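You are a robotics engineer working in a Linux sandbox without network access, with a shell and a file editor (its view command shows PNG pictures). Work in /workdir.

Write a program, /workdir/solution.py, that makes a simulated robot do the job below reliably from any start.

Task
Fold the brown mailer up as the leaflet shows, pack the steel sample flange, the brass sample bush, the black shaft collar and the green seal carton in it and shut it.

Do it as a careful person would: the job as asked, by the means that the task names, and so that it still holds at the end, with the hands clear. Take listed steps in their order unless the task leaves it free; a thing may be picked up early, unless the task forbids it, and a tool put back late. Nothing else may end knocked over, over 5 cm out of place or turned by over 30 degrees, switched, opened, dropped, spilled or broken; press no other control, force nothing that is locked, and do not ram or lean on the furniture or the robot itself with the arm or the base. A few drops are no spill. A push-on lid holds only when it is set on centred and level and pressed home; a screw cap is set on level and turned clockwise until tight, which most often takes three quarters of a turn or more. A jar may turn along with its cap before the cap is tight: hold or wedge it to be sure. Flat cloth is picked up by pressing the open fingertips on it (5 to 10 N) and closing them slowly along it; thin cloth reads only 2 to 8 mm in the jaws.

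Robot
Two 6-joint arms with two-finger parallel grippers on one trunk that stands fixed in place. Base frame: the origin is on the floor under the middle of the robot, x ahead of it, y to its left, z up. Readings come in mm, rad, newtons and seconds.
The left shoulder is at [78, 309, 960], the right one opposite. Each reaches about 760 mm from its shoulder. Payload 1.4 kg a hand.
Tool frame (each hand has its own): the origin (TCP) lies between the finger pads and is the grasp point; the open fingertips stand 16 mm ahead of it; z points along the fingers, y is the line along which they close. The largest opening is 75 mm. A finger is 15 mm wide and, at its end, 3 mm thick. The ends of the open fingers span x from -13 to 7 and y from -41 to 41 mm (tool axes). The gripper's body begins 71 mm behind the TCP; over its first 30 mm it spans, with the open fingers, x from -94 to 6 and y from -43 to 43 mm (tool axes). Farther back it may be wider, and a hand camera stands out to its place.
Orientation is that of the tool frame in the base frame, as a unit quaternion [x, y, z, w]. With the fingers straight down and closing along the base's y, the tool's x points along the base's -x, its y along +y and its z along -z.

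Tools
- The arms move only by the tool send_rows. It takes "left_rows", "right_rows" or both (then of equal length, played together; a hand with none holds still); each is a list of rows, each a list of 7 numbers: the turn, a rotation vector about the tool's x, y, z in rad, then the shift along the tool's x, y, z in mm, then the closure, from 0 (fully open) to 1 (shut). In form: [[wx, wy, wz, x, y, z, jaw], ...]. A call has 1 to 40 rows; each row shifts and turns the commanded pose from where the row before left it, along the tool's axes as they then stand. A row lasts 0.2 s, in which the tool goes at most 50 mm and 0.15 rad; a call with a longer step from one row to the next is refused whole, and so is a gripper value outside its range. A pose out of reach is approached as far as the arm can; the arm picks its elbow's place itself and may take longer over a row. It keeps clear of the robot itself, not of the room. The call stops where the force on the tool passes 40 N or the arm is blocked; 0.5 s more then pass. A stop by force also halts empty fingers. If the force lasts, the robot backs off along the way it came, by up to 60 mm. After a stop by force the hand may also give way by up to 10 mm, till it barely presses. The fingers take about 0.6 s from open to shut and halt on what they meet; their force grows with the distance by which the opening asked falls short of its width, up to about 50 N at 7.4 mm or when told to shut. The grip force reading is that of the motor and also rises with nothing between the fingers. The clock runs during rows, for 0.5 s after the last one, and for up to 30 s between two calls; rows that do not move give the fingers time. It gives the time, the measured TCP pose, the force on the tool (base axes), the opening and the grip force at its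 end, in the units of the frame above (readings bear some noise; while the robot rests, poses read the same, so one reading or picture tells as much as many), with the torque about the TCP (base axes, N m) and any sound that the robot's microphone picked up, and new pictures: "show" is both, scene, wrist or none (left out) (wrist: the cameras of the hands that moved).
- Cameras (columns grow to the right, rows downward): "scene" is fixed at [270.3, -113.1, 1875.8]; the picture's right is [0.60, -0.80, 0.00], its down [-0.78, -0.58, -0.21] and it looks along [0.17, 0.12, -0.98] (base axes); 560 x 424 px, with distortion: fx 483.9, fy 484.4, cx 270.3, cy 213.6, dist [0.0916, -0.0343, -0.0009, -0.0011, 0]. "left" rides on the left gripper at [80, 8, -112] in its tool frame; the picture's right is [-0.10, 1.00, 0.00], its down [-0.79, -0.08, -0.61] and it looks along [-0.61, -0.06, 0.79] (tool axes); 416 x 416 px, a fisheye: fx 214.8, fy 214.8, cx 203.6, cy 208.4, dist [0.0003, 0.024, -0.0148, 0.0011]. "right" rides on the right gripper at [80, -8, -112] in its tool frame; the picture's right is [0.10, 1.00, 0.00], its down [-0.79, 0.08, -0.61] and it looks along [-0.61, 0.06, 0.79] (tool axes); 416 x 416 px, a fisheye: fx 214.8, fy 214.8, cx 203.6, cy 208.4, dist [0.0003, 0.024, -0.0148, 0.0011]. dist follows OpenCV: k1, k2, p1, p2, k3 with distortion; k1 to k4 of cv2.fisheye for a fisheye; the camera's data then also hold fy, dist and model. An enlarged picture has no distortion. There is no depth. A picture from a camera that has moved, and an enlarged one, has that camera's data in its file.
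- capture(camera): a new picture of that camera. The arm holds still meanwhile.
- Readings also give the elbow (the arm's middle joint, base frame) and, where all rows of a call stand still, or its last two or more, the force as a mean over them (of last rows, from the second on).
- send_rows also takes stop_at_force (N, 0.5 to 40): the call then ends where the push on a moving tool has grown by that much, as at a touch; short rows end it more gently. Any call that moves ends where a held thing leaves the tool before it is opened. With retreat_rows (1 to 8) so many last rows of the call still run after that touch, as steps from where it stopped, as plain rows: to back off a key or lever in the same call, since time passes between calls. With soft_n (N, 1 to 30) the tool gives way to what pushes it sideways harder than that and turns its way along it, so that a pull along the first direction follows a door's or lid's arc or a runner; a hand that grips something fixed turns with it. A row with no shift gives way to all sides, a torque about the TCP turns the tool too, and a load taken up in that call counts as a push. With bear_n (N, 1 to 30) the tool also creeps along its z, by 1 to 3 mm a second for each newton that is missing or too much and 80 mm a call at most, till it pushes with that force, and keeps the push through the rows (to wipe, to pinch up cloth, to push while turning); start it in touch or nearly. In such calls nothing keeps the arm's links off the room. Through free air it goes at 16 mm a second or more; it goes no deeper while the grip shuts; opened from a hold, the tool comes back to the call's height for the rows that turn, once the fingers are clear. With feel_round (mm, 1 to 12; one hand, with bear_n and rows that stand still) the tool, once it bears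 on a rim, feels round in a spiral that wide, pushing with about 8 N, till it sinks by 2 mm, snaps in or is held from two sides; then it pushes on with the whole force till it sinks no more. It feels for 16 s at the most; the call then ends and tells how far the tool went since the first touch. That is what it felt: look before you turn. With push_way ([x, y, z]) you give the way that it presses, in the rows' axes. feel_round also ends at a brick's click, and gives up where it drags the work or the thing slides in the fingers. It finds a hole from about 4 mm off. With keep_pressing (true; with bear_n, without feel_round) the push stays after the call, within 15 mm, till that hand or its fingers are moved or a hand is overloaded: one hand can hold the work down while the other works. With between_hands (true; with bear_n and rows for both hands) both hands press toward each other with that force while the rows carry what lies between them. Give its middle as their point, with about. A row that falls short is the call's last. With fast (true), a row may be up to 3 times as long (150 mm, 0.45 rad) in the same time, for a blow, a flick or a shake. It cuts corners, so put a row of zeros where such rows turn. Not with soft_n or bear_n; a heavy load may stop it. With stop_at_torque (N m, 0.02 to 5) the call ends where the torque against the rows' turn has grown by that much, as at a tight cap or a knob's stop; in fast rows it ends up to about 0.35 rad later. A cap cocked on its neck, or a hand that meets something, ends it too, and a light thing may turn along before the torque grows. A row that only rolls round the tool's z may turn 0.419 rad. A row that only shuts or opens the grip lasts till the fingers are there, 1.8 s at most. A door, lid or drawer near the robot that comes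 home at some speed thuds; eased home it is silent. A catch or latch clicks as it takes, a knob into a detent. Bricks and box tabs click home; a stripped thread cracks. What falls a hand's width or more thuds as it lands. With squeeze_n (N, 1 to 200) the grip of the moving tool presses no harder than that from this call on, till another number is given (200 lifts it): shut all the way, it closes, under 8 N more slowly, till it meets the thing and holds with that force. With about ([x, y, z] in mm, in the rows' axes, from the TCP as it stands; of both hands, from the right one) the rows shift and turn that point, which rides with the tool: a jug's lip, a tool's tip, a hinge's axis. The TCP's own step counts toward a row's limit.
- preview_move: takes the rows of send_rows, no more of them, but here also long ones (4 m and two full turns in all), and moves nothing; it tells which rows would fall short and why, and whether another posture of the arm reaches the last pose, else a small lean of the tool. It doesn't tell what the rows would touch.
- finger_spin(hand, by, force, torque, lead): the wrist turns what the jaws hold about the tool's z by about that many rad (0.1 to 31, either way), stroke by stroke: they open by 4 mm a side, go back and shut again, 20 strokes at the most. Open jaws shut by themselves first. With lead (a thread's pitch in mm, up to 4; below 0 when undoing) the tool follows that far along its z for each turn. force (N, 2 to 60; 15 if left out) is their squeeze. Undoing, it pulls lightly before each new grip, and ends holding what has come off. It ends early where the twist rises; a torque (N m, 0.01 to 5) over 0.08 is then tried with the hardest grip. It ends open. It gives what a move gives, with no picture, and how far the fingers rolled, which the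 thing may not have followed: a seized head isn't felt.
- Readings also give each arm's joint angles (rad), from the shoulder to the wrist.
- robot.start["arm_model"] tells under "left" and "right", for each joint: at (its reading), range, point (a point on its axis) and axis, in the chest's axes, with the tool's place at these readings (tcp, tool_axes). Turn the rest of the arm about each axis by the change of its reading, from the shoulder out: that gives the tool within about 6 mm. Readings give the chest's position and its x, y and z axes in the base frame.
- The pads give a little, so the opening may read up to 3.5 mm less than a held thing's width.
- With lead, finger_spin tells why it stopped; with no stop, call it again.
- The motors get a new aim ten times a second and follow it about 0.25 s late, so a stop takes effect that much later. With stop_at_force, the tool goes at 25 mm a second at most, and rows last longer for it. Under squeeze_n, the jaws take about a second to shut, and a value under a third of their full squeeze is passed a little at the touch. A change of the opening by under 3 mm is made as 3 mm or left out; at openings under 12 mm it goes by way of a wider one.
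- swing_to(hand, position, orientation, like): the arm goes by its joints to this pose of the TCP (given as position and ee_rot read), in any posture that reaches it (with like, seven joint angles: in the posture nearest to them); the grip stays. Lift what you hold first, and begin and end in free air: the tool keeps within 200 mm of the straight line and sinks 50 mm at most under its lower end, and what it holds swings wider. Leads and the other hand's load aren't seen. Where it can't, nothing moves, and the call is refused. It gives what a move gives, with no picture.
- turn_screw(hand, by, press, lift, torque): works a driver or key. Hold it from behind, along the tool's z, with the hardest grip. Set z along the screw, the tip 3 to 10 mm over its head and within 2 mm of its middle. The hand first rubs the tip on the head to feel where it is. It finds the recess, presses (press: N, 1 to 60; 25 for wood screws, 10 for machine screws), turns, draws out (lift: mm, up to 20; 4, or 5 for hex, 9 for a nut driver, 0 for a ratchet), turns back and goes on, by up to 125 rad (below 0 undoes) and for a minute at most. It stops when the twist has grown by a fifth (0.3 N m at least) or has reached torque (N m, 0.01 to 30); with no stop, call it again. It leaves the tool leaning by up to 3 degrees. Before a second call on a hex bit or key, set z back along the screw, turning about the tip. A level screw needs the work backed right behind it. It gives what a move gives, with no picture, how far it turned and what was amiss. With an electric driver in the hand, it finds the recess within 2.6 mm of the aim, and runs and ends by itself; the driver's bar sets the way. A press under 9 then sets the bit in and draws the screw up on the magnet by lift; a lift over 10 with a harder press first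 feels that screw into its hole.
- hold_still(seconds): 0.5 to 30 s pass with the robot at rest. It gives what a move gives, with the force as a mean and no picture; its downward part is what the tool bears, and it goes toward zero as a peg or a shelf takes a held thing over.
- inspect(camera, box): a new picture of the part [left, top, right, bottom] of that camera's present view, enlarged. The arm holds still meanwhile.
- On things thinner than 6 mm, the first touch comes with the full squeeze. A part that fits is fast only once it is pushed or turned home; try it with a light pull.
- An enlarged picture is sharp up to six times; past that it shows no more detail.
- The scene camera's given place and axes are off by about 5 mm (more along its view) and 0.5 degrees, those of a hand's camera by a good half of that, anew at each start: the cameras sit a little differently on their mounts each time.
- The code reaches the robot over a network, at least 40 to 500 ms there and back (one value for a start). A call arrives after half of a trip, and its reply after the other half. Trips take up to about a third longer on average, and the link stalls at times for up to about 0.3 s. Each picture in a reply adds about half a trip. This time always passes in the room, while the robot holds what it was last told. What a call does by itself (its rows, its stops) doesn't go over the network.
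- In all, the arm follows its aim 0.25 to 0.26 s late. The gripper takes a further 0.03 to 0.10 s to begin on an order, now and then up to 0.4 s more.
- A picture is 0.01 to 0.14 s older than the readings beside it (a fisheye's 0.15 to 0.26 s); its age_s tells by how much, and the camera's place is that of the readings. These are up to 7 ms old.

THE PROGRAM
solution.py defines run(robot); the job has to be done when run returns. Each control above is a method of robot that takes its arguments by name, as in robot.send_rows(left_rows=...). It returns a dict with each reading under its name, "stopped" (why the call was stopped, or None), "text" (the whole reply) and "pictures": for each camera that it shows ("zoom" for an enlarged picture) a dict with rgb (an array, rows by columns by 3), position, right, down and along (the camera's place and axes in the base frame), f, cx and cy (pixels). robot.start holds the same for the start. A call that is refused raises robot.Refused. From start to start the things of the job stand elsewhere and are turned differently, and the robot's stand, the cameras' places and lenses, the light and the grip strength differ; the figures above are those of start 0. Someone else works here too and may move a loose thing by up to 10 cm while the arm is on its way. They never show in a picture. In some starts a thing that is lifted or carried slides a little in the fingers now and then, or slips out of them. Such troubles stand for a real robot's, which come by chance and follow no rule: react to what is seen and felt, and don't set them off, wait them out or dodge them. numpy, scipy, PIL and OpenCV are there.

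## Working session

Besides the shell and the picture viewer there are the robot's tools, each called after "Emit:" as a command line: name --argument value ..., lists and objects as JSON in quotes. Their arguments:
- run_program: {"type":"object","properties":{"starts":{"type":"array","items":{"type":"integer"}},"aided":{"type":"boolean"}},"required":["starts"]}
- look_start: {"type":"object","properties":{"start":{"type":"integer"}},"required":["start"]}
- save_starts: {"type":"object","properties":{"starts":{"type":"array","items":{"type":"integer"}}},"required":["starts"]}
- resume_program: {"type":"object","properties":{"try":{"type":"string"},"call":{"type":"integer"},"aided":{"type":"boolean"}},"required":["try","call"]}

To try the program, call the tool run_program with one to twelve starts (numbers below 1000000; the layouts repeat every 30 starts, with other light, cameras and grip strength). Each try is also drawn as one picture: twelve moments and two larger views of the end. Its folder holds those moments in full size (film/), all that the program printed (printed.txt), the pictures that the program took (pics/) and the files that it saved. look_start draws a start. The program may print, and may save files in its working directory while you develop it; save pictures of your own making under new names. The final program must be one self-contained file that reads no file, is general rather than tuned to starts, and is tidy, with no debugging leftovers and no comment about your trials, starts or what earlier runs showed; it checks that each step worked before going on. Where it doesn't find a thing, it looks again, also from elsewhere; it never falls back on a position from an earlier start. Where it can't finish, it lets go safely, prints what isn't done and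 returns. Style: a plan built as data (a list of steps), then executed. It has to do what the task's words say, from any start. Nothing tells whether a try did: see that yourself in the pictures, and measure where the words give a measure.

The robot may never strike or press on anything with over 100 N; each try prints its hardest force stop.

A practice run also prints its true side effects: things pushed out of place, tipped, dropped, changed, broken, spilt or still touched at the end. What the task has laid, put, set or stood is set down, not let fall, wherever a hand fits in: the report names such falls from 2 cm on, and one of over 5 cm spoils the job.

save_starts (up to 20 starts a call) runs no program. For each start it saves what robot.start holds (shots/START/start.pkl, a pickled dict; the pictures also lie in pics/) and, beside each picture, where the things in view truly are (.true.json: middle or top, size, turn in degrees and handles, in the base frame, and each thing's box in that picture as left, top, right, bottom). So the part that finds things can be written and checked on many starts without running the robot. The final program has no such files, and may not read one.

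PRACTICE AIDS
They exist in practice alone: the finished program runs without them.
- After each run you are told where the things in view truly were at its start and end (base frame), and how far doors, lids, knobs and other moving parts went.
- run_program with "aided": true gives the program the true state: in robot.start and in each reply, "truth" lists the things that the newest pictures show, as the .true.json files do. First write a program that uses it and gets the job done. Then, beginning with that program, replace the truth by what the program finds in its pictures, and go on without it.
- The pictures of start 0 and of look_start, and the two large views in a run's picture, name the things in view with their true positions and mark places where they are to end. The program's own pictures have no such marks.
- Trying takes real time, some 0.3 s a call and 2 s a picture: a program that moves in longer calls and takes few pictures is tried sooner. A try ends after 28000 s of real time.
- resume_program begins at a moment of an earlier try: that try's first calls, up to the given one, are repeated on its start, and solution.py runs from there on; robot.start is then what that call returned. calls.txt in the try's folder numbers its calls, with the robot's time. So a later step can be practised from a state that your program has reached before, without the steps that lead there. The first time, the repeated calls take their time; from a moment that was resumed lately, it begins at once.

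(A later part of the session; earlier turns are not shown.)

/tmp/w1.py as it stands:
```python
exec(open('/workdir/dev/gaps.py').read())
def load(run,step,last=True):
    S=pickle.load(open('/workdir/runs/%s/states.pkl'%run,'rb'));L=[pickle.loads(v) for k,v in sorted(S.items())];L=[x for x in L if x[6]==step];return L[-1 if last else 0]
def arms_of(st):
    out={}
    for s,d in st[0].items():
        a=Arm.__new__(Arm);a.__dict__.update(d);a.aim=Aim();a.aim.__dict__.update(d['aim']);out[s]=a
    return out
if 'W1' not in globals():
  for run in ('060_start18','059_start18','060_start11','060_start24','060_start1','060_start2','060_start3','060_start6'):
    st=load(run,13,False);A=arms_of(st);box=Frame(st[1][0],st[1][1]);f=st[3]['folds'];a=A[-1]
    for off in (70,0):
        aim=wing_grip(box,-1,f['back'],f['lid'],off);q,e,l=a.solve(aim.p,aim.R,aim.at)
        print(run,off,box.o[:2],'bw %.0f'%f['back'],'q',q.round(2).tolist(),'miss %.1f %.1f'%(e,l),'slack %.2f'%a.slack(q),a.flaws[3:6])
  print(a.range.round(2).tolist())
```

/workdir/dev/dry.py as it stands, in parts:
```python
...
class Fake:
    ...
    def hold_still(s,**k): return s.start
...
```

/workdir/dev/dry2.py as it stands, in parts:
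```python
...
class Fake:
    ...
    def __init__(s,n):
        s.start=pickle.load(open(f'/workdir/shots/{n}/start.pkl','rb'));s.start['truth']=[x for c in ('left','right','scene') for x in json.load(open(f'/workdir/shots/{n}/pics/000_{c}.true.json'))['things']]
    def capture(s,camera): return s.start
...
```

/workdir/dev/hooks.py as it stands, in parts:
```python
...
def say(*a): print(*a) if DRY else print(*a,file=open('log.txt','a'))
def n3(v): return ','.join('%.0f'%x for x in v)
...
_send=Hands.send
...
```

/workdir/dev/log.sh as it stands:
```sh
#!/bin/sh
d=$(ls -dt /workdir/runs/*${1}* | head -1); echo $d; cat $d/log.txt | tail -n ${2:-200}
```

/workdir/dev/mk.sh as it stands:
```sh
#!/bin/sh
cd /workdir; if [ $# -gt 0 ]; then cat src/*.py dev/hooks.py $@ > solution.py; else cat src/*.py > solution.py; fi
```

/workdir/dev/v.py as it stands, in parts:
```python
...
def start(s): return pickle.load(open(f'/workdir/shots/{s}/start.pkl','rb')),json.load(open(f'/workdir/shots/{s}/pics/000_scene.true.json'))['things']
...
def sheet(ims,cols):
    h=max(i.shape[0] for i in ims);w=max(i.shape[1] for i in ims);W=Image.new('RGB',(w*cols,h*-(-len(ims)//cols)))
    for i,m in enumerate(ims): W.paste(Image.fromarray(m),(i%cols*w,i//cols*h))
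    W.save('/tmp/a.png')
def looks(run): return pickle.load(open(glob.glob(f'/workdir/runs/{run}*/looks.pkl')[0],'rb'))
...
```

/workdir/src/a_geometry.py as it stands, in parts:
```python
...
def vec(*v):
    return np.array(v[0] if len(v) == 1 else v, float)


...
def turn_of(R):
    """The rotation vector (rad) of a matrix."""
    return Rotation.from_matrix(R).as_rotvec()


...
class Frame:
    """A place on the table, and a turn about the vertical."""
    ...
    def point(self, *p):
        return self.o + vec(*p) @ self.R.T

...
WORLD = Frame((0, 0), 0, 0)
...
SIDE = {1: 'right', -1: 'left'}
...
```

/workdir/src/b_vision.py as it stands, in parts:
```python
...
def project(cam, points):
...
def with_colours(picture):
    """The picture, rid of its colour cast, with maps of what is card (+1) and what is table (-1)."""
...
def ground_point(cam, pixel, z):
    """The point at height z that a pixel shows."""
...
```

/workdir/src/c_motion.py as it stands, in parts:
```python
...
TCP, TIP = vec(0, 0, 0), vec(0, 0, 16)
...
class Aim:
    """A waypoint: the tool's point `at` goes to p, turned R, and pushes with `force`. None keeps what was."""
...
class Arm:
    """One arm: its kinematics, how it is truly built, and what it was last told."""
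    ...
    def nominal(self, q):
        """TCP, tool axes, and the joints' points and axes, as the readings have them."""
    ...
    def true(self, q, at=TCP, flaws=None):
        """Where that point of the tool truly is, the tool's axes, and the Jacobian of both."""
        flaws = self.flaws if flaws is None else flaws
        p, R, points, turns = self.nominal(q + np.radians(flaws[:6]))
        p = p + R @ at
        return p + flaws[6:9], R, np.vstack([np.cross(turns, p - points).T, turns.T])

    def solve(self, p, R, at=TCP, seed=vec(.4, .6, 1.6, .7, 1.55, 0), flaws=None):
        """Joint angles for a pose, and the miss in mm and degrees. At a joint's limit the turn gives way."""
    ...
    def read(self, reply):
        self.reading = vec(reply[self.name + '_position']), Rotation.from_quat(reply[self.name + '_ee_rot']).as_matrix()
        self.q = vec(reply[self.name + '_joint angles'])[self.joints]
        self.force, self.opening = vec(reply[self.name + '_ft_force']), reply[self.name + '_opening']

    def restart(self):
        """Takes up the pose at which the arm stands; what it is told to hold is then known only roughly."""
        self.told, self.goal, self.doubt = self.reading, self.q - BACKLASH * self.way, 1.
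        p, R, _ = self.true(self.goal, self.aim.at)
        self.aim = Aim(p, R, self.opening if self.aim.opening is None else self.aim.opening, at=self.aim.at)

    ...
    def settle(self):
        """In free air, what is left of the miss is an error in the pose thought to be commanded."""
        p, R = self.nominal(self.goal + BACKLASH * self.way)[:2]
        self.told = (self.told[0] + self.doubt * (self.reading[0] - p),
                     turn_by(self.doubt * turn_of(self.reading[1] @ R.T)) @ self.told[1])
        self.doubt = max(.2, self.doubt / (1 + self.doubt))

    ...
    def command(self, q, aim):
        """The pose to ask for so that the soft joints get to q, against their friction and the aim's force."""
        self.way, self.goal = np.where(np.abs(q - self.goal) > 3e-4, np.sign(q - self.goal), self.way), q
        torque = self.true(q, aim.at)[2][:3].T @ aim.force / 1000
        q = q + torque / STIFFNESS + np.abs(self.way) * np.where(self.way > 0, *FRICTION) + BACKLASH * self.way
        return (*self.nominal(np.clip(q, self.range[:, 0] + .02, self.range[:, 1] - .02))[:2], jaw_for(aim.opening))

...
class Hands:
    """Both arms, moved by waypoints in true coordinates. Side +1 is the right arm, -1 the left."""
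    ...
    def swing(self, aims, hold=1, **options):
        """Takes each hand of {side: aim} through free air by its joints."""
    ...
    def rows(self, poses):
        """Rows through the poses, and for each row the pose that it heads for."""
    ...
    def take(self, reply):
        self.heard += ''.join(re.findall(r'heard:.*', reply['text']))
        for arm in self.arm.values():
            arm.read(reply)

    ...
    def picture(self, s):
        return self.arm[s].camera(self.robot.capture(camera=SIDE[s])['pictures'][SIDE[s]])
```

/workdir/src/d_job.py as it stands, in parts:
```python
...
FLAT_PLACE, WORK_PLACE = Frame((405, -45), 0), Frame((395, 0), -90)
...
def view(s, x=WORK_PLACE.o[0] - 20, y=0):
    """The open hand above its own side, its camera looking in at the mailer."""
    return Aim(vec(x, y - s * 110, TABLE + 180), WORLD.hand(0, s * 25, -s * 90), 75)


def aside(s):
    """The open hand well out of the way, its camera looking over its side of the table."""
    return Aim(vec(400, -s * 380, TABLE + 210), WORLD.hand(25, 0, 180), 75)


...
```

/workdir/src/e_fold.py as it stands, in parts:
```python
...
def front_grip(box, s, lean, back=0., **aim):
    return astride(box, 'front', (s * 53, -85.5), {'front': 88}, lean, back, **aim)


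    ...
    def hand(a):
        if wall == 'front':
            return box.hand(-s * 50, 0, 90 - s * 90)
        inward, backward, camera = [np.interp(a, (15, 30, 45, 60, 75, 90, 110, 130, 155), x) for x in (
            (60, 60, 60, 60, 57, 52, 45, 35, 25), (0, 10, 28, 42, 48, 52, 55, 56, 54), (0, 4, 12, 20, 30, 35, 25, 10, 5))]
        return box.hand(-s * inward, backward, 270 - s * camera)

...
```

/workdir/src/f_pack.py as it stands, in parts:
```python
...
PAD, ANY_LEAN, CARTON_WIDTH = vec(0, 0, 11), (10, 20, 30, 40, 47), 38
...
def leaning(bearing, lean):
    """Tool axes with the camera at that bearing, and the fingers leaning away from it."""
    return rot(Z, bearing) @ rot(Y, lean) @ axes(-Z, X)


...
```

View /workdir/shots/18/pics/000_scene.png

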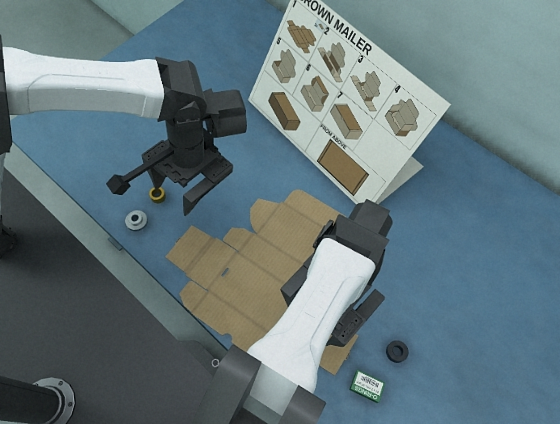

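```bash
cd /workdir; cat > /tmp/w2.py <<'E'
W1=1;exec(open('/tmp/w1.py').read())
for run in sorted(glob.glob('/workdir/runs/060*')+glob.glob('/workdir/runs/059*')):
    run=run.split('/')[-1];st=load(run,6);A=arms_of(st);W0=Frame(st[7][0],st[7][1],0)
    p=vec(400,0,0);off=W0.point(p)-p
    # nominal minus calibrated at the work place, wrist point (joint 4), per arm
    d=[]
    for s in (1,-1):
        a=A[s];v=view(s);q=a.solve(v.p,v.R,TIP)[0];d.append(a.nominal(q+np.radians(a.flaws[:6]))[2][3]+a.flaws[6:9]-a.nominal(q)[2][3])
    print(run,'cal-true',off[:2],'%.1f'%W0.yaw,'T',A[1].flaws[6:9],A[-1].flaws[6:9],'wrist',d[0],d[1],'resid',(off-(d[0]+d[1])/2)[:2],(off-(A[1].flaws[6:9]+A[-1].flaws[6:9])/2)[:2])
E
python3 /tmp/w2.py
```

```text
059_start0 cal-true [0.4 6.8] 0.0 T [ 0.2  3.5 -1.4] [6.5 0.5 1. ] wrist [-1.7  4.8 -2.6] [ 4.7 -2.  -3.1] resid [-1.2  5.4] [-3.   4.8]
059_start11 cal-true [-11.4   2.7] -0.7 T [-16.4   2.8  -1.6] [-8.   3.2 -0.6] wrist [-14.9  -1.5  -2. ] [-8.9  3.1 -4.4] resid [0.5 1.9] [ 0.8 -0.3]
059_start18 cal-true [-21.  -12.5] 0.5 T [-11.  -13.2  -0. ] [  5.3 -12.4  -5.9] wrist [-11.6 -13.8  -3.1] [ 6.8 -6.  -7.2] resid [-18.6  -2.6] [-18.2   0.3]
059_start24 cal-true [-22.    1.6] 0.5 T [-14.5   1.6  -2.4] [-13.6  -0.2  -3.2] wrist [-14.9  -0.5  -3.9] [-14.2   3.2  -4.5] resid [-7.5  0.3] [-8.   0.9]
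059_start27 cal-true [  0.5 -17.5] 0.3 T [-17.6 -16.4   2.2] [ 22.  -16.1  -1.6] wrist [-17.5 -15.1   0.4] [ 22.9 -13.   -7. ] resid [-2.2 -3.4] [-1.7 -1.2]
059_start5 cal-true [-3.2  3.2] 0.0 T [-25.5   5.5   2.7] [12.3  5.1 -5.3] wrist [-23.8   4.1   0.7] [12.8  9.3 -5.1] resid [ 2.3 -3.5] [ 3.4 -2.1]
060_start1 cal-true [ 1.4 -7.5] -0.2 T [ 7.6 -0.7 -2.5] [11.7 -6.2 -3.1] wrist [ 7.3 -2.2 -5.9] [10.9 -6.2 -3.7] resid [-7.7 -3.3] [-8.3 -4.1]
060_start11 cal-true [-11.4   2.7] -0.7 T [-16.2   2.1  -0.9] [-8.3  3.7 -0.8] wrist [-14.6  -1.7  -2. ] [-9.1  3.  -4.3] resid [0.5 2.1] [ 0.9 -0.2]
060_start18 cal-true [-21.  -12.4] 0.5 T [-11.1 -13.3   0. ] [  5.3 -11.7  -5.8] wrist [-11.5 -13.7  -3. ] [ 6.8 -5.4 -6.6] resid [-18.7  -2.8] [-18.1   0.1]
060_start2 cal-true [ -7.7 -14. ] 0.3 T [ -2.3 -12.4   0.6] [  4.2 -15.   -4.9] wrist [ -1.  -16.4  -3.6] [  4.7 -11.6  -5.9] resid [-9.5  0. ] [-8.6 -0.3]
060_start24 cal-true [-21.9   1.6] 0.5 T [-15.3   2.3  -2.2] [-13.4  -0.1  -3.5] wrist [-14.7  -0.4  -3.8] [-14.1   3.6  -4.6] resid [-7.5 -0. ] [-7.6  0.5]
060_start3 cal-true [-15.3  -1.6] -0.1 T [-23.1   0.6   2. ] [-9.8 -0.5 -3.5] wrist [-22.3  -2.   -2.5] [-9.8  1.  -4. ] resid [ 0.7 -1.1] [ 1.1 -1.6]
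060_start4 cal-true [ 5.5 -0.5] 0.3 T [-4.9 -1.9 -0.1] [13.5 -0.3 -3. ] wrist [-7.1  0.6  0.8] [14.4  2.  -5.5] resid [ 1.9 -1.9] [1.2 0.6]
060_start6 cal-true [  8.6 -10.2] -0.5 T [ 2.2 -9.5 -1. ] [  6.8 -11.7  -0.1] wrist [  4.3 -16.1  -2.6] [  6.2 -12.1  -2.2] resid [3.3 3.9] [4.1 0.4]
```

```bash
cd /workdir; cat > /tmp/w3.py <<'E'
W1=1;exec(open('/tmp/w1.py').read())
st=pickle.load(open('/workdir/shots/18/start.pkl','rb'));cam=with_colours(st['pictures']['scene'])
for px in ((248,99),(372,213),(426,166)): print(px,ground_point(cam,vec(px),720))
for z in (180,200,220,240,260,280): print(z,ground_point(cam,vec(452,105),720+z))
# foot of the leaflet in all layouts
out=[]
for n in range(30):
    st=pickle.load(open(f'/workdir/shots/{n}/start.pkl','rb'));cam=with_colours(st['pictures']['scene'])
    xs,ys=np.meshgrid(np.arange(560,900,2),np.arange(-560,560,2));g=np.stack([xs,ys,np.full(xs.shape,720)],-1)
    im=cv2.remap(st['pictures']['scene']['rgb'],project(cam,g).astype(np.float32),None,cv2.INTER_LINEAR).astype(float)
    w=(im.min(2)>135)&(np.ptp(im,axis=2)<45);w=cv2.morphologyEx(w.astype(np.uint8),cv2.MORPH_CLOSE,np.ones((9,9)));w=cv2.morphologyEx(w,cv2.MORPH_OPEN,np.ones((15,15)))
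    out.append(cv2.resize(im.astype(np.uint8).transpose(1,0,2)[::-1,::-1],(280,85)))
    cv2.line(out[-1],(0,65),(280,65),(255,0,0),1);cv2.putText(out[-1],str(n),(2,12),0,.45,(255,255,0))
cv2.imwrite('/tmp/a.png',np.vstack([np.hstack(out[i:i+4] if i<28 else out[i:]+out[:2]) for i in range(0,30,4)])[...,::-1])
E
python3 /tmp/w3.py
```

```text
(248, 99) [683.8 278.7 720. ]
(372, 213) [ 644.8 -153.6  720. ]
(426, 166) [ 829.6 -170.5  720. ]
180 [ 860.5 -148.4  900. ]
200 [ 842.9 -152.3  920. ]
220 [ 825.3 -156.1  940. ]
240 [ 807.7 -160.   960. ]
260 [ 790.1 -163.9  980. ]
280 [ 772.5 -167.7 1000. ]
```

View /tmp/a.png

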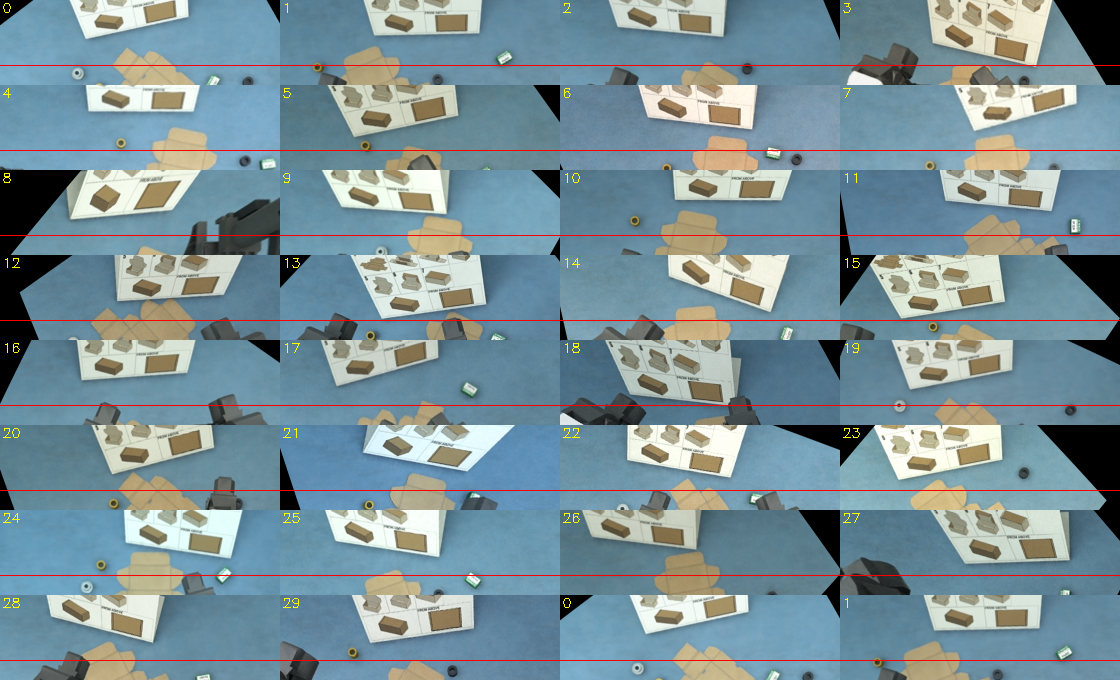

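```bash
cd /workdir; cat > dev/p1.py <<'E'
def run(robot):
    say(robot.start['text'][:1500])
    r=robot.hold_still(seconds=1);say(r['text'][:600])
    robot.capture(camera='scene')
    st=pickle.load(open('/workdir/shots/18/start.pkl','rb'));a=Arm('left',st);a.read(r)
    box0=Frame((405,-45),0)
    def probe(name,p,R,at):
        p=p-R@at;here=a.reading;rows=[]
        mid=(vec(350,250,950),WORLD.hand(0,0,180))
        for g in (mid,(p+X*70+Z*100,R),(p+X*70,R)):
            rows.append(np.r_[turn_of(here[1].T@g[1]),(g[0]-here[0])@here[1],1].tolist());here=g
        rows+=[np.r_[0,0,0,-X*4@R,1].tolist()]*36
        t=robot.preview_move(left_rows=rows)['text'];m=re.search(r'row (\d+): ([^;]*)',t)
        if not m: return say(name,'free',t[:100])
        tcp=p+X*(70-4*(int(m[1])-3));q=a.solve(tcp,R)[0];P=a.nominal(q)[2]
        say(name,'row',m[1],m[2][:50],'spare %.0f'%(p[0]-tcp[0]),'tcp',tcp,'cam',tcp+R@(80,8,-112),'wrist',tcp+R@(-44,0,-166),'P3',P[3],'P4',P[4])
    for lean in (28,14):
        g=front_grip(box0,-1,lean);probe('turn grip %d'%lean,g.p,g.R,g.at)
    B=WORK_PLACE
    probe('roll',B.point(-90,-16,20),B.hand(0,27,270),TIP)
    probe('pack49',B.point(-23,10,92),leaning(-180,49),PAD)
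    probe('pack49 side',B.point(-200,-10,52),leaning(-180,49),PAD)
    probe('raise',B.point(-194,-15,9),B.hand(54,0,270),TIP)
    probe('back ear',B.point(-80,20,18),B.hand(45,55,295),TIP)
    probe('back ear end',B.point(-55,35,18),B.hand(25,54,275),TIP)
E
sh dev/mk.sh dev/p1.py
```

```text
(no output)
```

Emit:
resume_program --try "060_start18" --call 319

```text
start 18: the program ran to its end; ended at 596 s after 10 calls; force stops 0; side effects: none; picture: runs/061_start18/film.png
truly, at the start (base frame, mm): brown mailer middle [342.0, -94.0, 721.0], turned -82.0 degrees; steel sample flange middle [280.0, 221.0, 729.0], turned 166.0 degrees; brown mailer inside top [346.0, -93.0, 723.0], turned -82.0 degrees; brass sample bush middle [354.0, 233.0, 730.0], turned -38.0 degrees; black shaft collar middle [445.0, -372.0, 729.0], turned 124.0 degrees; green seal carton middle [354.0, -369.0, 729.0], turned 108.0 degrees; brown mailer left inner wall middle [315.0, 91.0, 721.0], turned to -0.0 degrees (shut 90.0, open 0.0); brown mailer left wall top middle [320.0, 60.0, 721.0], turned to -0.0 degrees (shut 90.0, open 0.0); brown mailer right outer wall middle [360.0, -215.0, 721.0], turned to -0.0 degrees (shut 90.0, open 0.0); brown mailer right wall top middle [365.0, -247.0, 721.0], turned to -0.0 degrees (shut 90.0, open 0.0); brown mailer right front ear middle [280.0, -216.0, 721.0], turned to -0.0 degrees (shut 90.0, open 0.0); brown mailer left outer wall middle [324.0, 28.0, 721.0], turned to -0.0 degrees (shut 90.0, open 0.0); brown mailer right inner wall middle [369.0, -278.0, 721.0], turned to -0.0 degrees (shut 90.0, open 0.0); brown mailer left back ear middle [404.0, 29.0, 721.0], turned to 0.0 degrees (shut 90.0, open 0.0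); brown mailer left front ear middle [248.0, 6.0, 721.0], turned to -0.0 degrees (shut 90.0, open 0.0); brown mailer right back ear middle [437.0, -193.0, 721.0], turned to 0.0 degrees (shut 90.0, open 0.0)
truly, at the end (base frame, mm): brown mailer middle [434.0, 6.0, 721.0], turned -91.0 degrees; steel sample flange middle [580.0, 466.0, 729.0], turned -130.0 degrees; brown mailer inside top [438.0, 6.0, 723.0], turned -91.0 degrees; brass sample bush middle [496.0, 466.0, 730.0], turned -60.0 degrees; black shaft collar middle [445.0, -372.0, 729.0], turned 124.0 degrees; green seal carton middle [354.0, -369.0, 729.0], turned 108.0 degrees; brown mailer left lid wing middle [528.0, 108.0, 822.0], turned to 0.3 degrees (shut 90.0, open 0.0); brown mailer right inner wall middle [432.0, -155.0, 785.0], turned to 1.4 degrees (shut 90.0, open 0.0); brown mailer right wall top middle [432.0, -133.0, 763.0], turned to 1.4 degrees (shut 90.0, open 0.0); brown mailer right lid wing middle [525.0, -98.0, 822.0], turned to 0.4 degrees (shut 90.0, open 0.0); brown mailer tuck flap middle [556.0, 5.0, 890.0], turned to -0.3 degrees (shut 90.0, open 0.0); brown mailer left inner wall middle [436.0, 170.0, 782.0], turned to 1.2 degrees (shut 90.0, open 0.0); brown mailer right front ear middle [402.0, -82.0, 751.0], turned to 93.9 degrees (shut 90.0, open 0.0); brown mailer left back ear middle [476.0, 94.0, 755.0], turned to 93.9 degrees (shut 90.0, open 0.0); brown mailer lid middle [527.0, 5.0, 821.0], turned to -1.0 degrees (shut 90.0, open 0.0); brown mailer right outer wall middle [432.0, -109.0, 741.0], turned to 41.8 degrees (shut 90.0, open 0.0)
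truly, parts that move: brown mailer left inner wall turns from 90 (shut) to 0 (open) degrees: -0 at the start, -0 to 7.1 on the way, 1.2 at the end; brown mailer left wall top turns from 90 (shut) to 0 (open) degrees: -0 at the start, -0 to 8.2 on the way, 1.1 at the end; brown mailer right outer wall turns from 90 (shut) to 0 (open) degrees: -0 at the start, -0.9 to 89.7 on the way, 41.8 at the end; brown mailer right wall top turns from 90 (shut) to 0 (open) degrees: -0 at the start, -0 to 8.2 on the way, 1.4 at the end; brown mailer right front ear turns from 90 (shut) to 0 (open) degrees: -0 at the start, -14.6 to 161.9 on the way, 93.9 at the end; brown mailer left outer wall turns from 90 (shut) to 0 (open) degrees: -0 at the start, -0 to 89 on the way, 39.8 at the end; brown mailer right inner wall turns from 90 (shut) to 0 (open) degrees: -0 at the start, -0 to 7.1 on the way, 1.4 at the end; brown mailer left back ear turns from 90 (shut) to 0 (open) degrees: 0 at the start, -13.9 to 162.3 on the way, 93.9 at the end
```

```bash
cd /workdir; cut -c1-330 runs/061_start18/log.txt | grep -v "^right\|^chest"; ls runs/061_start18/pics | tail -3
```

```text
time: 594.0
left_position: [581.9, 161.4, 871.8]
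left_ee_rot: [0.696, 0.592, -0.259, 0.313]
left_ft_force: [-7.9, -0.6, -1.8]
left_moment: [-0.1, -0.51, 0.01]
left_opening: 49.9
left_grasp_force: 0.1
left_joint angles: [0.086, 1.093, 0.0, 0.689, 1.248, 0.738, -1.599]
left_elbow: [313.1, 278.1, 1080.8]
left joints allow a turn about the tool's z of: [0.349, -0.175]
time: 595.6
left_position: [584.3, 161.1, 874.0]
left_ee_rot: [0.697, 0.59, -0.255, 0.317]
left_ft_force: [-7.5, -1.9, -2.2]
left_mean force: [-7.43, -1.58, -1.92]
left_moment: [-0.01, -0.49, -0.07]
left_opening: 49.9
left_grasp_force: 0.0
left_joint angles: [0.086, 1.094, 0.0, 0.679, 1.248, 0.738, -1.599]
left_elbow: [313.9, 278.0, 1081.0]
turn grip 28 row 1 joint 4 at its end (1 is at the shoulder) spare -78 tcp [430.  -97.7 755.5] cam [306.8 -91.8 817.1] wrist [ 390.9 -103.5  922.6] P3 [376.9 -86.5 993.6] P4 [ 414.7 -132.7  934.6]
turn grip 14 row 1 joint 4 at its end (1 is at the shoulder) spare -78 tcp [430.  -97.7 755.5] cam [325.3 -92.8 845. ] wrist [ 432.5 -103.7  927.1] P3 [ 422.6  -92.8 1000.5] P4 [ 456.9 -130.1  933.6]
roll row 1 joint 4 at its end (1 is at the shoulder) spare -78 tcp [449.7  90.  754.3] cam [327.6  98.  817.7] wrist [413.6  90.  922.1] P3 [387.9 105.2 990.2] P4 [444.6  71.6 938.3]
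pack49 row 1 joint 4 at its end (1 is at the shoulder) spare -78 tcp [474.7  23.  819.2] cam [337.7  31.  832.3] wrist [378.3  23.  961.3] P3 [ 341.5   54.9 1017.4] P4 [400.6   3.4 987.4]
pack49 side row 1 joint 4 at its end (1 is at the shoulder) spare -78 tcp [454.7 200.  779.2] cam [317.7 208.  792.3] wrist [358.3 200.  921.3] P3 [306.4 217.4 971.6] P4 [383.4 191.6 950.7]
raise row 1 joint 4 at its end (1 is at the shoulder) spare -78 tcp [458.  206.9 738.4] cam [378.  302.3 797.8] wrist [502.  341.2 836. ] P3 [511.4 342.4 909.5] P4 [541.  345.2 831.1]
back ear row 1 joint 4 at its end (1 is at the shoulder) spare -78 tcp [481.6  88.  746. ] cam [345.5 103.6 761. ] wrist [394.5 195.5 847.6] P3 [333.8 214.6 886. ] P4 [413.8 189.6 881.6]
back ear end row 1 joint 4 at its end (1 is at the shoulder) spare -78 tcp [495.5  59.2 747.1] cam [359.1  79.2 747.6] wrist [393.3 112.5 874.4] P3 [340.3 142.4 917. ] P4 [412.8 101.6 906.9]
365_scene.json
365_scene.png
```

```bash
cd /workdir; python3 -c "
import cv2
a=cv2.imread('runs/061_start18/pics/365_scene.png');cv2.imwrite('/tmp/a.png',cv2.resize(a[20:300,100:420],None,fx=2.5,fy=2.5,interpolation=cv2.INTER_CUBIC))"; grep -A1 "13 roll" -A8 runs/060_start*/log.txt | grep "op50" | cut -c1-100
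```

```text
runs/060_start1/log.txt-c289 L -70,95,98 e-0,-2,-9 F0,-1,-1 op50
runs/060_start11/log.txt-c276 L -71,97,103 e-1,-1,-3 F-0,1,0 op50
runs/060_start18/log.txt-c319 L -121,149,148 e2,41,-3 F2,-8,-3 op50
runs/060_start18/log.txt-c321 L -121,134,133 e2,25,-18 F1,4,-3 op50
runs/060_start18/log.txt-c322 L -70,58,125 e-0,-38,18 F0,6,-0 op50 @432,4,-90,0
runs/060_start2/log.txt-c289 L -70,94,104 e0,-1,-4 F0,5,-0 op50
runs/060_start24/log.txt-c313 L -123,113,152 e0,6,1 F1,-6,-1 op50
runs/060_start24/log.txt-c314 L -71,96,105 e-1,-0,-2 F0,6,-1 op50
runs/060_start3/log.txt-c297 L -72,97,105 e-2,1,-2 F0,3,-1 op50
runs/060_start6/log.txt-c282 L -71,99,105 e-1,0,-1 F0,5,-0 op50
```

View /tmp/a.png

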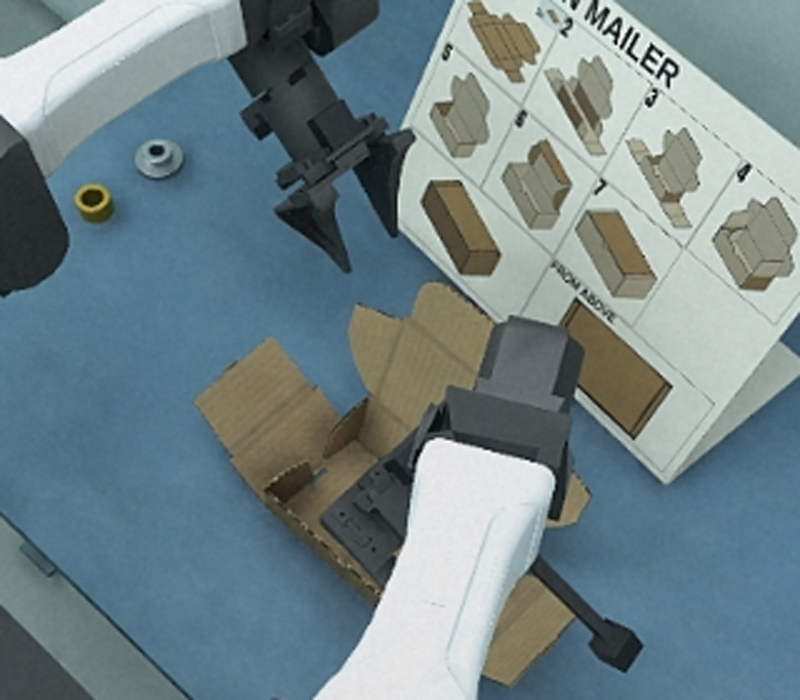

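```bash
cd /workdir; cat > dev/p1.py <<'E'
def run(robot):
    st=pickle.load(open('/workdir/shots/18/start.pkl','rb'));H=Hands.__new__(Hands);H.robot=robot;H.heard='';H.arm={s:Arm(n,st) for s,n in SIDE.items()}
    H.take(robot.start)
    for s in SIDE: H.arm[s].restart()
    a=H.arm[-1];q0=vec(.09,1.08,.71,1.43,.74,-1.59);a.told=a.nominal(q0+.012)[:2];a.goal=q0
    def to(q,s=-1):
        a=H.arm[s];n=2+int(np.abs(q-a.goal).max()/.1);a.aim=Aim(*a.true(q,TIP)[:2],50)
        _send(H,{s:[a.command(x,a.aim) for x in np.linspace(a.goal,q,n)[1:]]},2);say(s,'want',q.round(2).tolist(),'miss',(a.q-q).round(2).tolist(),'F',a.force)
    to(vec(.3,.8,.9,1.0,.74,-1.59));a.doubt=1;a.settle();to(vec(.3,.8,.9,1.0,.74,-1.59))
    for j5,j6 in ((.74,-1.59),(.74,-1.2),(.74,-1.9),(1.1,-1.59),(1.57,-1.59),(1.57,0),(.74,0)):
        to(vec(.3,.8,.9,1.0,j5,j6));to(vec(.3,.8,.9,1.42,j5,j6));to(vec(.3,.8,.9,1.0,j5,j6))
    box0=Frame((405,-45),0)
    H.swing({1:aside(1),-1:Aim(vec(400,150,930),WORLD.hand(0,0,180),0)})
    def probe(name,p,R,at):
        p=p-R@at;here=a.told;rows=[]
        for g in ((p+X*70+Z*100,R),(p+X*70,R)):
            rows.append(np.r_[turn_of(here[1].T@g[1]),(g[0]-here[0])@here[1],1].tolist());here=g
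        rows+=[np.r_[0,0,0,-X*4@R,1].tolist()]*38
        t=robot.preview_move(left_rows=rows)['text'];m=re.search(r'row (\d+): ([^;]*)',t)
        if not m: return say(name,'free')
        tcp=p+X*(70-4*(int(m[1])-2));q=a.solve(tcp,R)[0];P=a.nominal(q)[2]
        say(name,'row',m[1],m[2][:40],'spare %.0f'%(p[0]-tcp[0]),'tcp',n3(tcp),'cam',n3(tcp+R@(80,8,-112)),'wrist',n3(tcp+R@(-44,0,-166)),'P3',n3(P[3]),'P4',n3(P[4]))
    for lean in (28,14):
        g=front_grip(box0,-1,lean,50);probe('turn grip %d'%lean,g.p+Z*30,g.R,g.at)
    B=WORK_PLACE
    probe('roll',B.point(-90,-16,20),B.hand(0,27,270),TIP)
    probe('pack49',B.point(-23,10,92),leaning(-180,49),PAD)
    probe('pack49 side',B.point(-200,-10,52),leaning(-180,49),PAD)
    probe('raise',B.point(-194,-15,9),B.hand(54,0,270),TIP)
    probe('back ear',B.point(-80,20,18),B.hand(45,55,295),TIP)
    probe('back ear end',B.point(-55,35,18),B.hand(25,54,275),TIP)
E
sh dev/mk.sh dev/p1.py
```

```text
(no output)
```

Emit:
resume_program --try "060_start18" --call 319

```text
start 18: the program crashed; ended at 646 s after 24 calls; force stops 0; side effects: none; picture: runs/062_start18/film.png
truly, at the start (base frame, mm): brown mailer middle [342.0, -94.0, 721.0], turned -82.0 degrees; steel sample flange middle [280.0, 221.0, 729.0], turned 166.0 degrees; brown mailer inside top [346.0, -93.0, 723.0], turned -82.0 degrees; brass sample bush middle [354.0, 233.0, 730.0], turned -38.0 degrees; black shaft collar middle [445.0, -372.0, 729.0], turned 124.0 degrees; green seal carton middle [354.0, -369.0, 729.0], turned 108.0 degrees; brown mailer left inner wall middle [315.0, 91.0, 721.0], turned to -0.0 degrees (shut 90.0, open 0.0); brown mailer left wall top middle [320.0, 60.0, 721.0], turned to -0.0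 degrees (shut 90.0, open 0.0); brown mailer right outer wall middle [360.0, -215.0, 721.0], turned to -0.0 degrees (shut 90.0, open 0.0); brown mailer right wall top middle [365.0, -247.0, 721.0], turned to -0.0 degrees (shut 90.0, open 0.0); brown mailer right front ear middle [280.0, -216.0, 721.0], turned to -0.0 degrees (shut 90.0, open 0.0); brown mailer left outer wall middle [324.0, 28.0, 721.0], turned to -0.0 degrees (shut 90.0, open 0.0); brown mailer right inner wall middle [369.0, -278.0, 721.0], turned to -0.0 degrees (shut 90.0, open 0.0); brown mailer left back ear middle [404.0, 29.0, 721.0], turned to 0.0 degrees (shut 90.0, open 0.0); brown mailer left front ear middle [248.0, 6.0, 721.0], turned to -0.0 degrees (shut 90.0, open 0.0); brown mailer right back ear middle [437.0, -193.0, 721.0], turned to 0.0 degrees (shut 90.0, open 0.0)
truly, at the end (base frame, mm): brown mailer middle [434.0, 6.0, 721.0], turned -91.0 degrees; steel sample flange middle [580.0, 466.0, 729.0], turned -130.0 degrees; brown mailer inside top [438.0, 6.0, 723.0], turned -91.0 degrees; brass sample bush middle [496.0, 466.0, 730.0], turned -60.0 degrees; black shaft collar middle [445.0, -372.0, 729.0], turned 124.0 degrees; green seal carton middle [354.0, -369.0, 729.0], turned 108.0 degrees; brown mailer left inner wall middle [436.0, 170.0, 782.0], turned to 1.2 degrees (shut 90.0, open 0.0); brown mailer left wall top middle [436.0, 147.0, 761.0], turned to 1.1 degrees (shut 90.0, open 0.0); brown mailer left lid wing middle [528.0, 108.0, 822.0], turned to 0.3 degrees (shut 90.0, open 0.0); brown mailer left front ear middle [404.0, 95.0, 751.0], turned to 93.6 degrees (shut 90.0, open 0.0); brown mailer left outer wall middle [436.0, 122.0, 740.0], turned to 39.8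 degrees (shut 90.0, open 0.0); brown mailer left back ear middle [476.0, 94.0, 755.0], turned to 93.9 degrees (shut 90.0, open 0.0); brown mailer tuck flap middle [556.0, 5.0, 890.0], turned to -0.3 degrees (shut 90.0, open 0.0); brown mailer lid middle [527.0, 5.0, 821.0], turned to -1.0 degrees (shut 90.0, open 0.0); brown mailer front wall middle [380.0, 7.0, 750.0], turned to 85.9 degrees (shut 90.0, open 0.0); brown mailer back wall middle [496.0, 5.0, 749.0], turned to 68.0 degrees (shut 90.0, open 0.0)
truly, parts that move: brown mailer left inner wall turns from 90 (shut) to 0 (open) degrees: -0 at the start, -0 to 1.2 on the way, 1.2 at the end; brown mailer left wall top turns from 90 (shut) to 0 (open) degrees: -0 at the start, -0 to 1.1 on the way, 1.1 at the end; brown mailer right outer wall turns from 90 (shut) to 0 (open) degrees: -0 at the start, -0 to 41.8 on the way, 41.8 at the end; brown mailer right wall top turns from 90 (shut) to 0 (open) degrees: -0 at the start, -0 to 1.4 on the way, 1.4 at the end; brown mailer right front ear turns from 90 (shut) to 0 (open) degrees: -0 at the start, -0 to 93.9 on the way, 93.9 at the end; brown mailer left outer wall turns from 90 (shut) to 0 (open) degrees: -0 at the start, -0 to 39.8 on the way, 39.8 at the end; brown mailer right inner wall turns from 90 (shut) to 0 (open) degrees: -0 at the start, -0 to 1.4 on the way, 1.4 at the end; brown mailer left back ear turns from 90 (shut) to 0 (open) degrees: 0 at the start, 0 to 93.9 on the way, 93.9 at the end
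Traceback (most recent call last):
  File "solution.py", line 1767, in run
    H.swing({1:aside(1),-1:Aim(vec(400,150,930),WORLD.hand(0,0,180),0)})
    ~~~~~~~^^^^^^^^^^^^^^^^^^^^^^^^^^^^^^^^^^^^^^^^^^^^^^^^^^^^^^^^^^^^^
  File "solution.py", line 648, in swing
    self.send(poses, hold, **options)
    ~~~~~~~~~^^^^^^^^^^^^^^^^^^^^^^^^
  File "solution.py", line 1678, in send
    B=D.job.box or WORLD;o='c%d'%D.calls
      ^^^^^^^^^
AttributeError: 'NoneType' object has no attribute 'box'
```

```bash
cd /workdir; sh dev/log.sh | grep -v "0.9, 1.0,.*miss \[-\?0.0[0-3]\?, -\?0.0[0-3]\?, -\?0.0[0-3]\?, -\?0.0[0-3]\?," | cut -c1-230
```

```text
/workdir/runs/062_start18
-1 want [0.3, 0.8, 0.9, 1.0, 0.74, -1.59] miss [-0.01, -0.03, 0.01, -0.04, -0.02, -0.0] F [ 4.9 -1.1  1.1]
-1 want [0.3, 0.8, 0.9, 1.42, 0.74, -1.59] miss [0.0, -0.02, 0.04, -0.07, -0.01, -0.0] F [-0.4 -0.2 -0.8]
-1 want [0.3, 0.8, 0.9, 1.0, 0.74, -1.59] miss [-0.0, -0.02, 0.06, -0.02, -0.0, -0.01] F [ 1.2 -0.2 -0.3]
-1 want [0.3, 0.8, 0.9, 1.0, 0.74, -1.2] miss [-0.0, -0.02, 0.05, -0.01, -0.01, -0.0] F [-3.1  0.5 -1.1]
-1 want [0.3, 0.8, 0.9, 1.42, 0.74, -1.2] miss [-0.0, -0.02, 0.04, -0.07, -0.01, -0.0] F [ 1.5 -0.8  0.4]
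-1 want [0.3, 0.8, 0.9, 1.0, 0.74, -1.2] miss [-0.0, -0.02, 0.04, -0.01, -0.0, -0.0] F [-0.9  0.6 -0.1]
-1 want [0.3, 0.8, 0.9, 1.0, 0.74, -1.9] miss [0.0, -0.02, 0.04, -0.01, -0.0, -0.01] F [ 0.  -0.8 -0.5]
-1 want [0.3, 0.8, 0.9, 1.42, 0.74, -1.9] miss [-0.0, -0.02, 0.03, -0.07, -0.01, -0.02] F [ 0.  -0.8 -1. ]
-1 want [0.3, 0.8, 0.9, 1.0, 1.1, -1.59] miss [0.0, -0.01, 0.05, -0.02, -0.0, -0.0] F [ 0.5  0.1 -0.5]
-1 want [0.3, 0.8, 0.9, 1.42, 1.1, -1.59] miss [0.0, -0.02, 0.04, -0.06, 0.0, 0.0] F [ 0.8 -0.5 -1.7]
-1 want [0.3, 0.8, 0.9, 1.0, 1.1, -1.59] miss [-0.0, -0.02, 0.04, -0.01, 0.0, -0.0] F [-1.1  0.  -0.8]
-1 want [0.3, 0.8, 0.9, 1.0, 1.57, -1.59] miss [-0.0, -0.01, 0.04, -0.02, -0.0, 0.0] F [0.2 0.  0.5]
-1 want [0.3, 0.8, 0.9, 1.42, 1.57, -1.59] miss [0.0, -0.01, 0.03, -0.05, 0.0, 0.01] F [ 1.5 -0.7 -0.2]
-1 want [0.3, 0.8, 0.9, 1.0, 1.57, -1.59] miss [0.0, -0.01, 0.04, -0.01, 0.01, 0.0] F [0.4 0.6 0.3]
-1 want [0.3, 0.8, 0.9, 1.0, 1.57, 0.0] miss [0.0, -0.02, 0.05, -0.02, 0.0, 0.0] F [-0.5 -0.3 -0.5]
-1 want [0.3, 0.8, 0.9, 1.42, 1.57, 0.0] miss [0.0, -0.02, 0.04, -0.05, 0.0, 0.0] F [ 0.   0.2 -0.5]
-1 want [0.3, 0.8, 0.9, 1.0, 1.57, 0.0] miss [0.0, -0.02, 0.04, -0.01, 0.01, 0.0] F [ 0.6 -0.2 -0.1]
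-1 want [0.3, 0.8, 0.9, 1.0, 0.74, 0.0] miss [0.0, -0.02, 0.04, -0.02, -0.01, 0.01] F [0.  0.3 0. ]
-1 want [0.3, 0.8, 0.9, 1.42, 0.74, 0.0] miss [0.0, -0.02, 0.05, -0.07, -0.01, 0.0] F [ 0.5 -0.5 -0.4]
-1 want [0.3, 0.8, 0.9, 1.0, 0.74, 0.0] miss [0.0, -0.02, 0.04, -0.01, -0.01, 0.0] F [-0.7  0.  -0.4]
```

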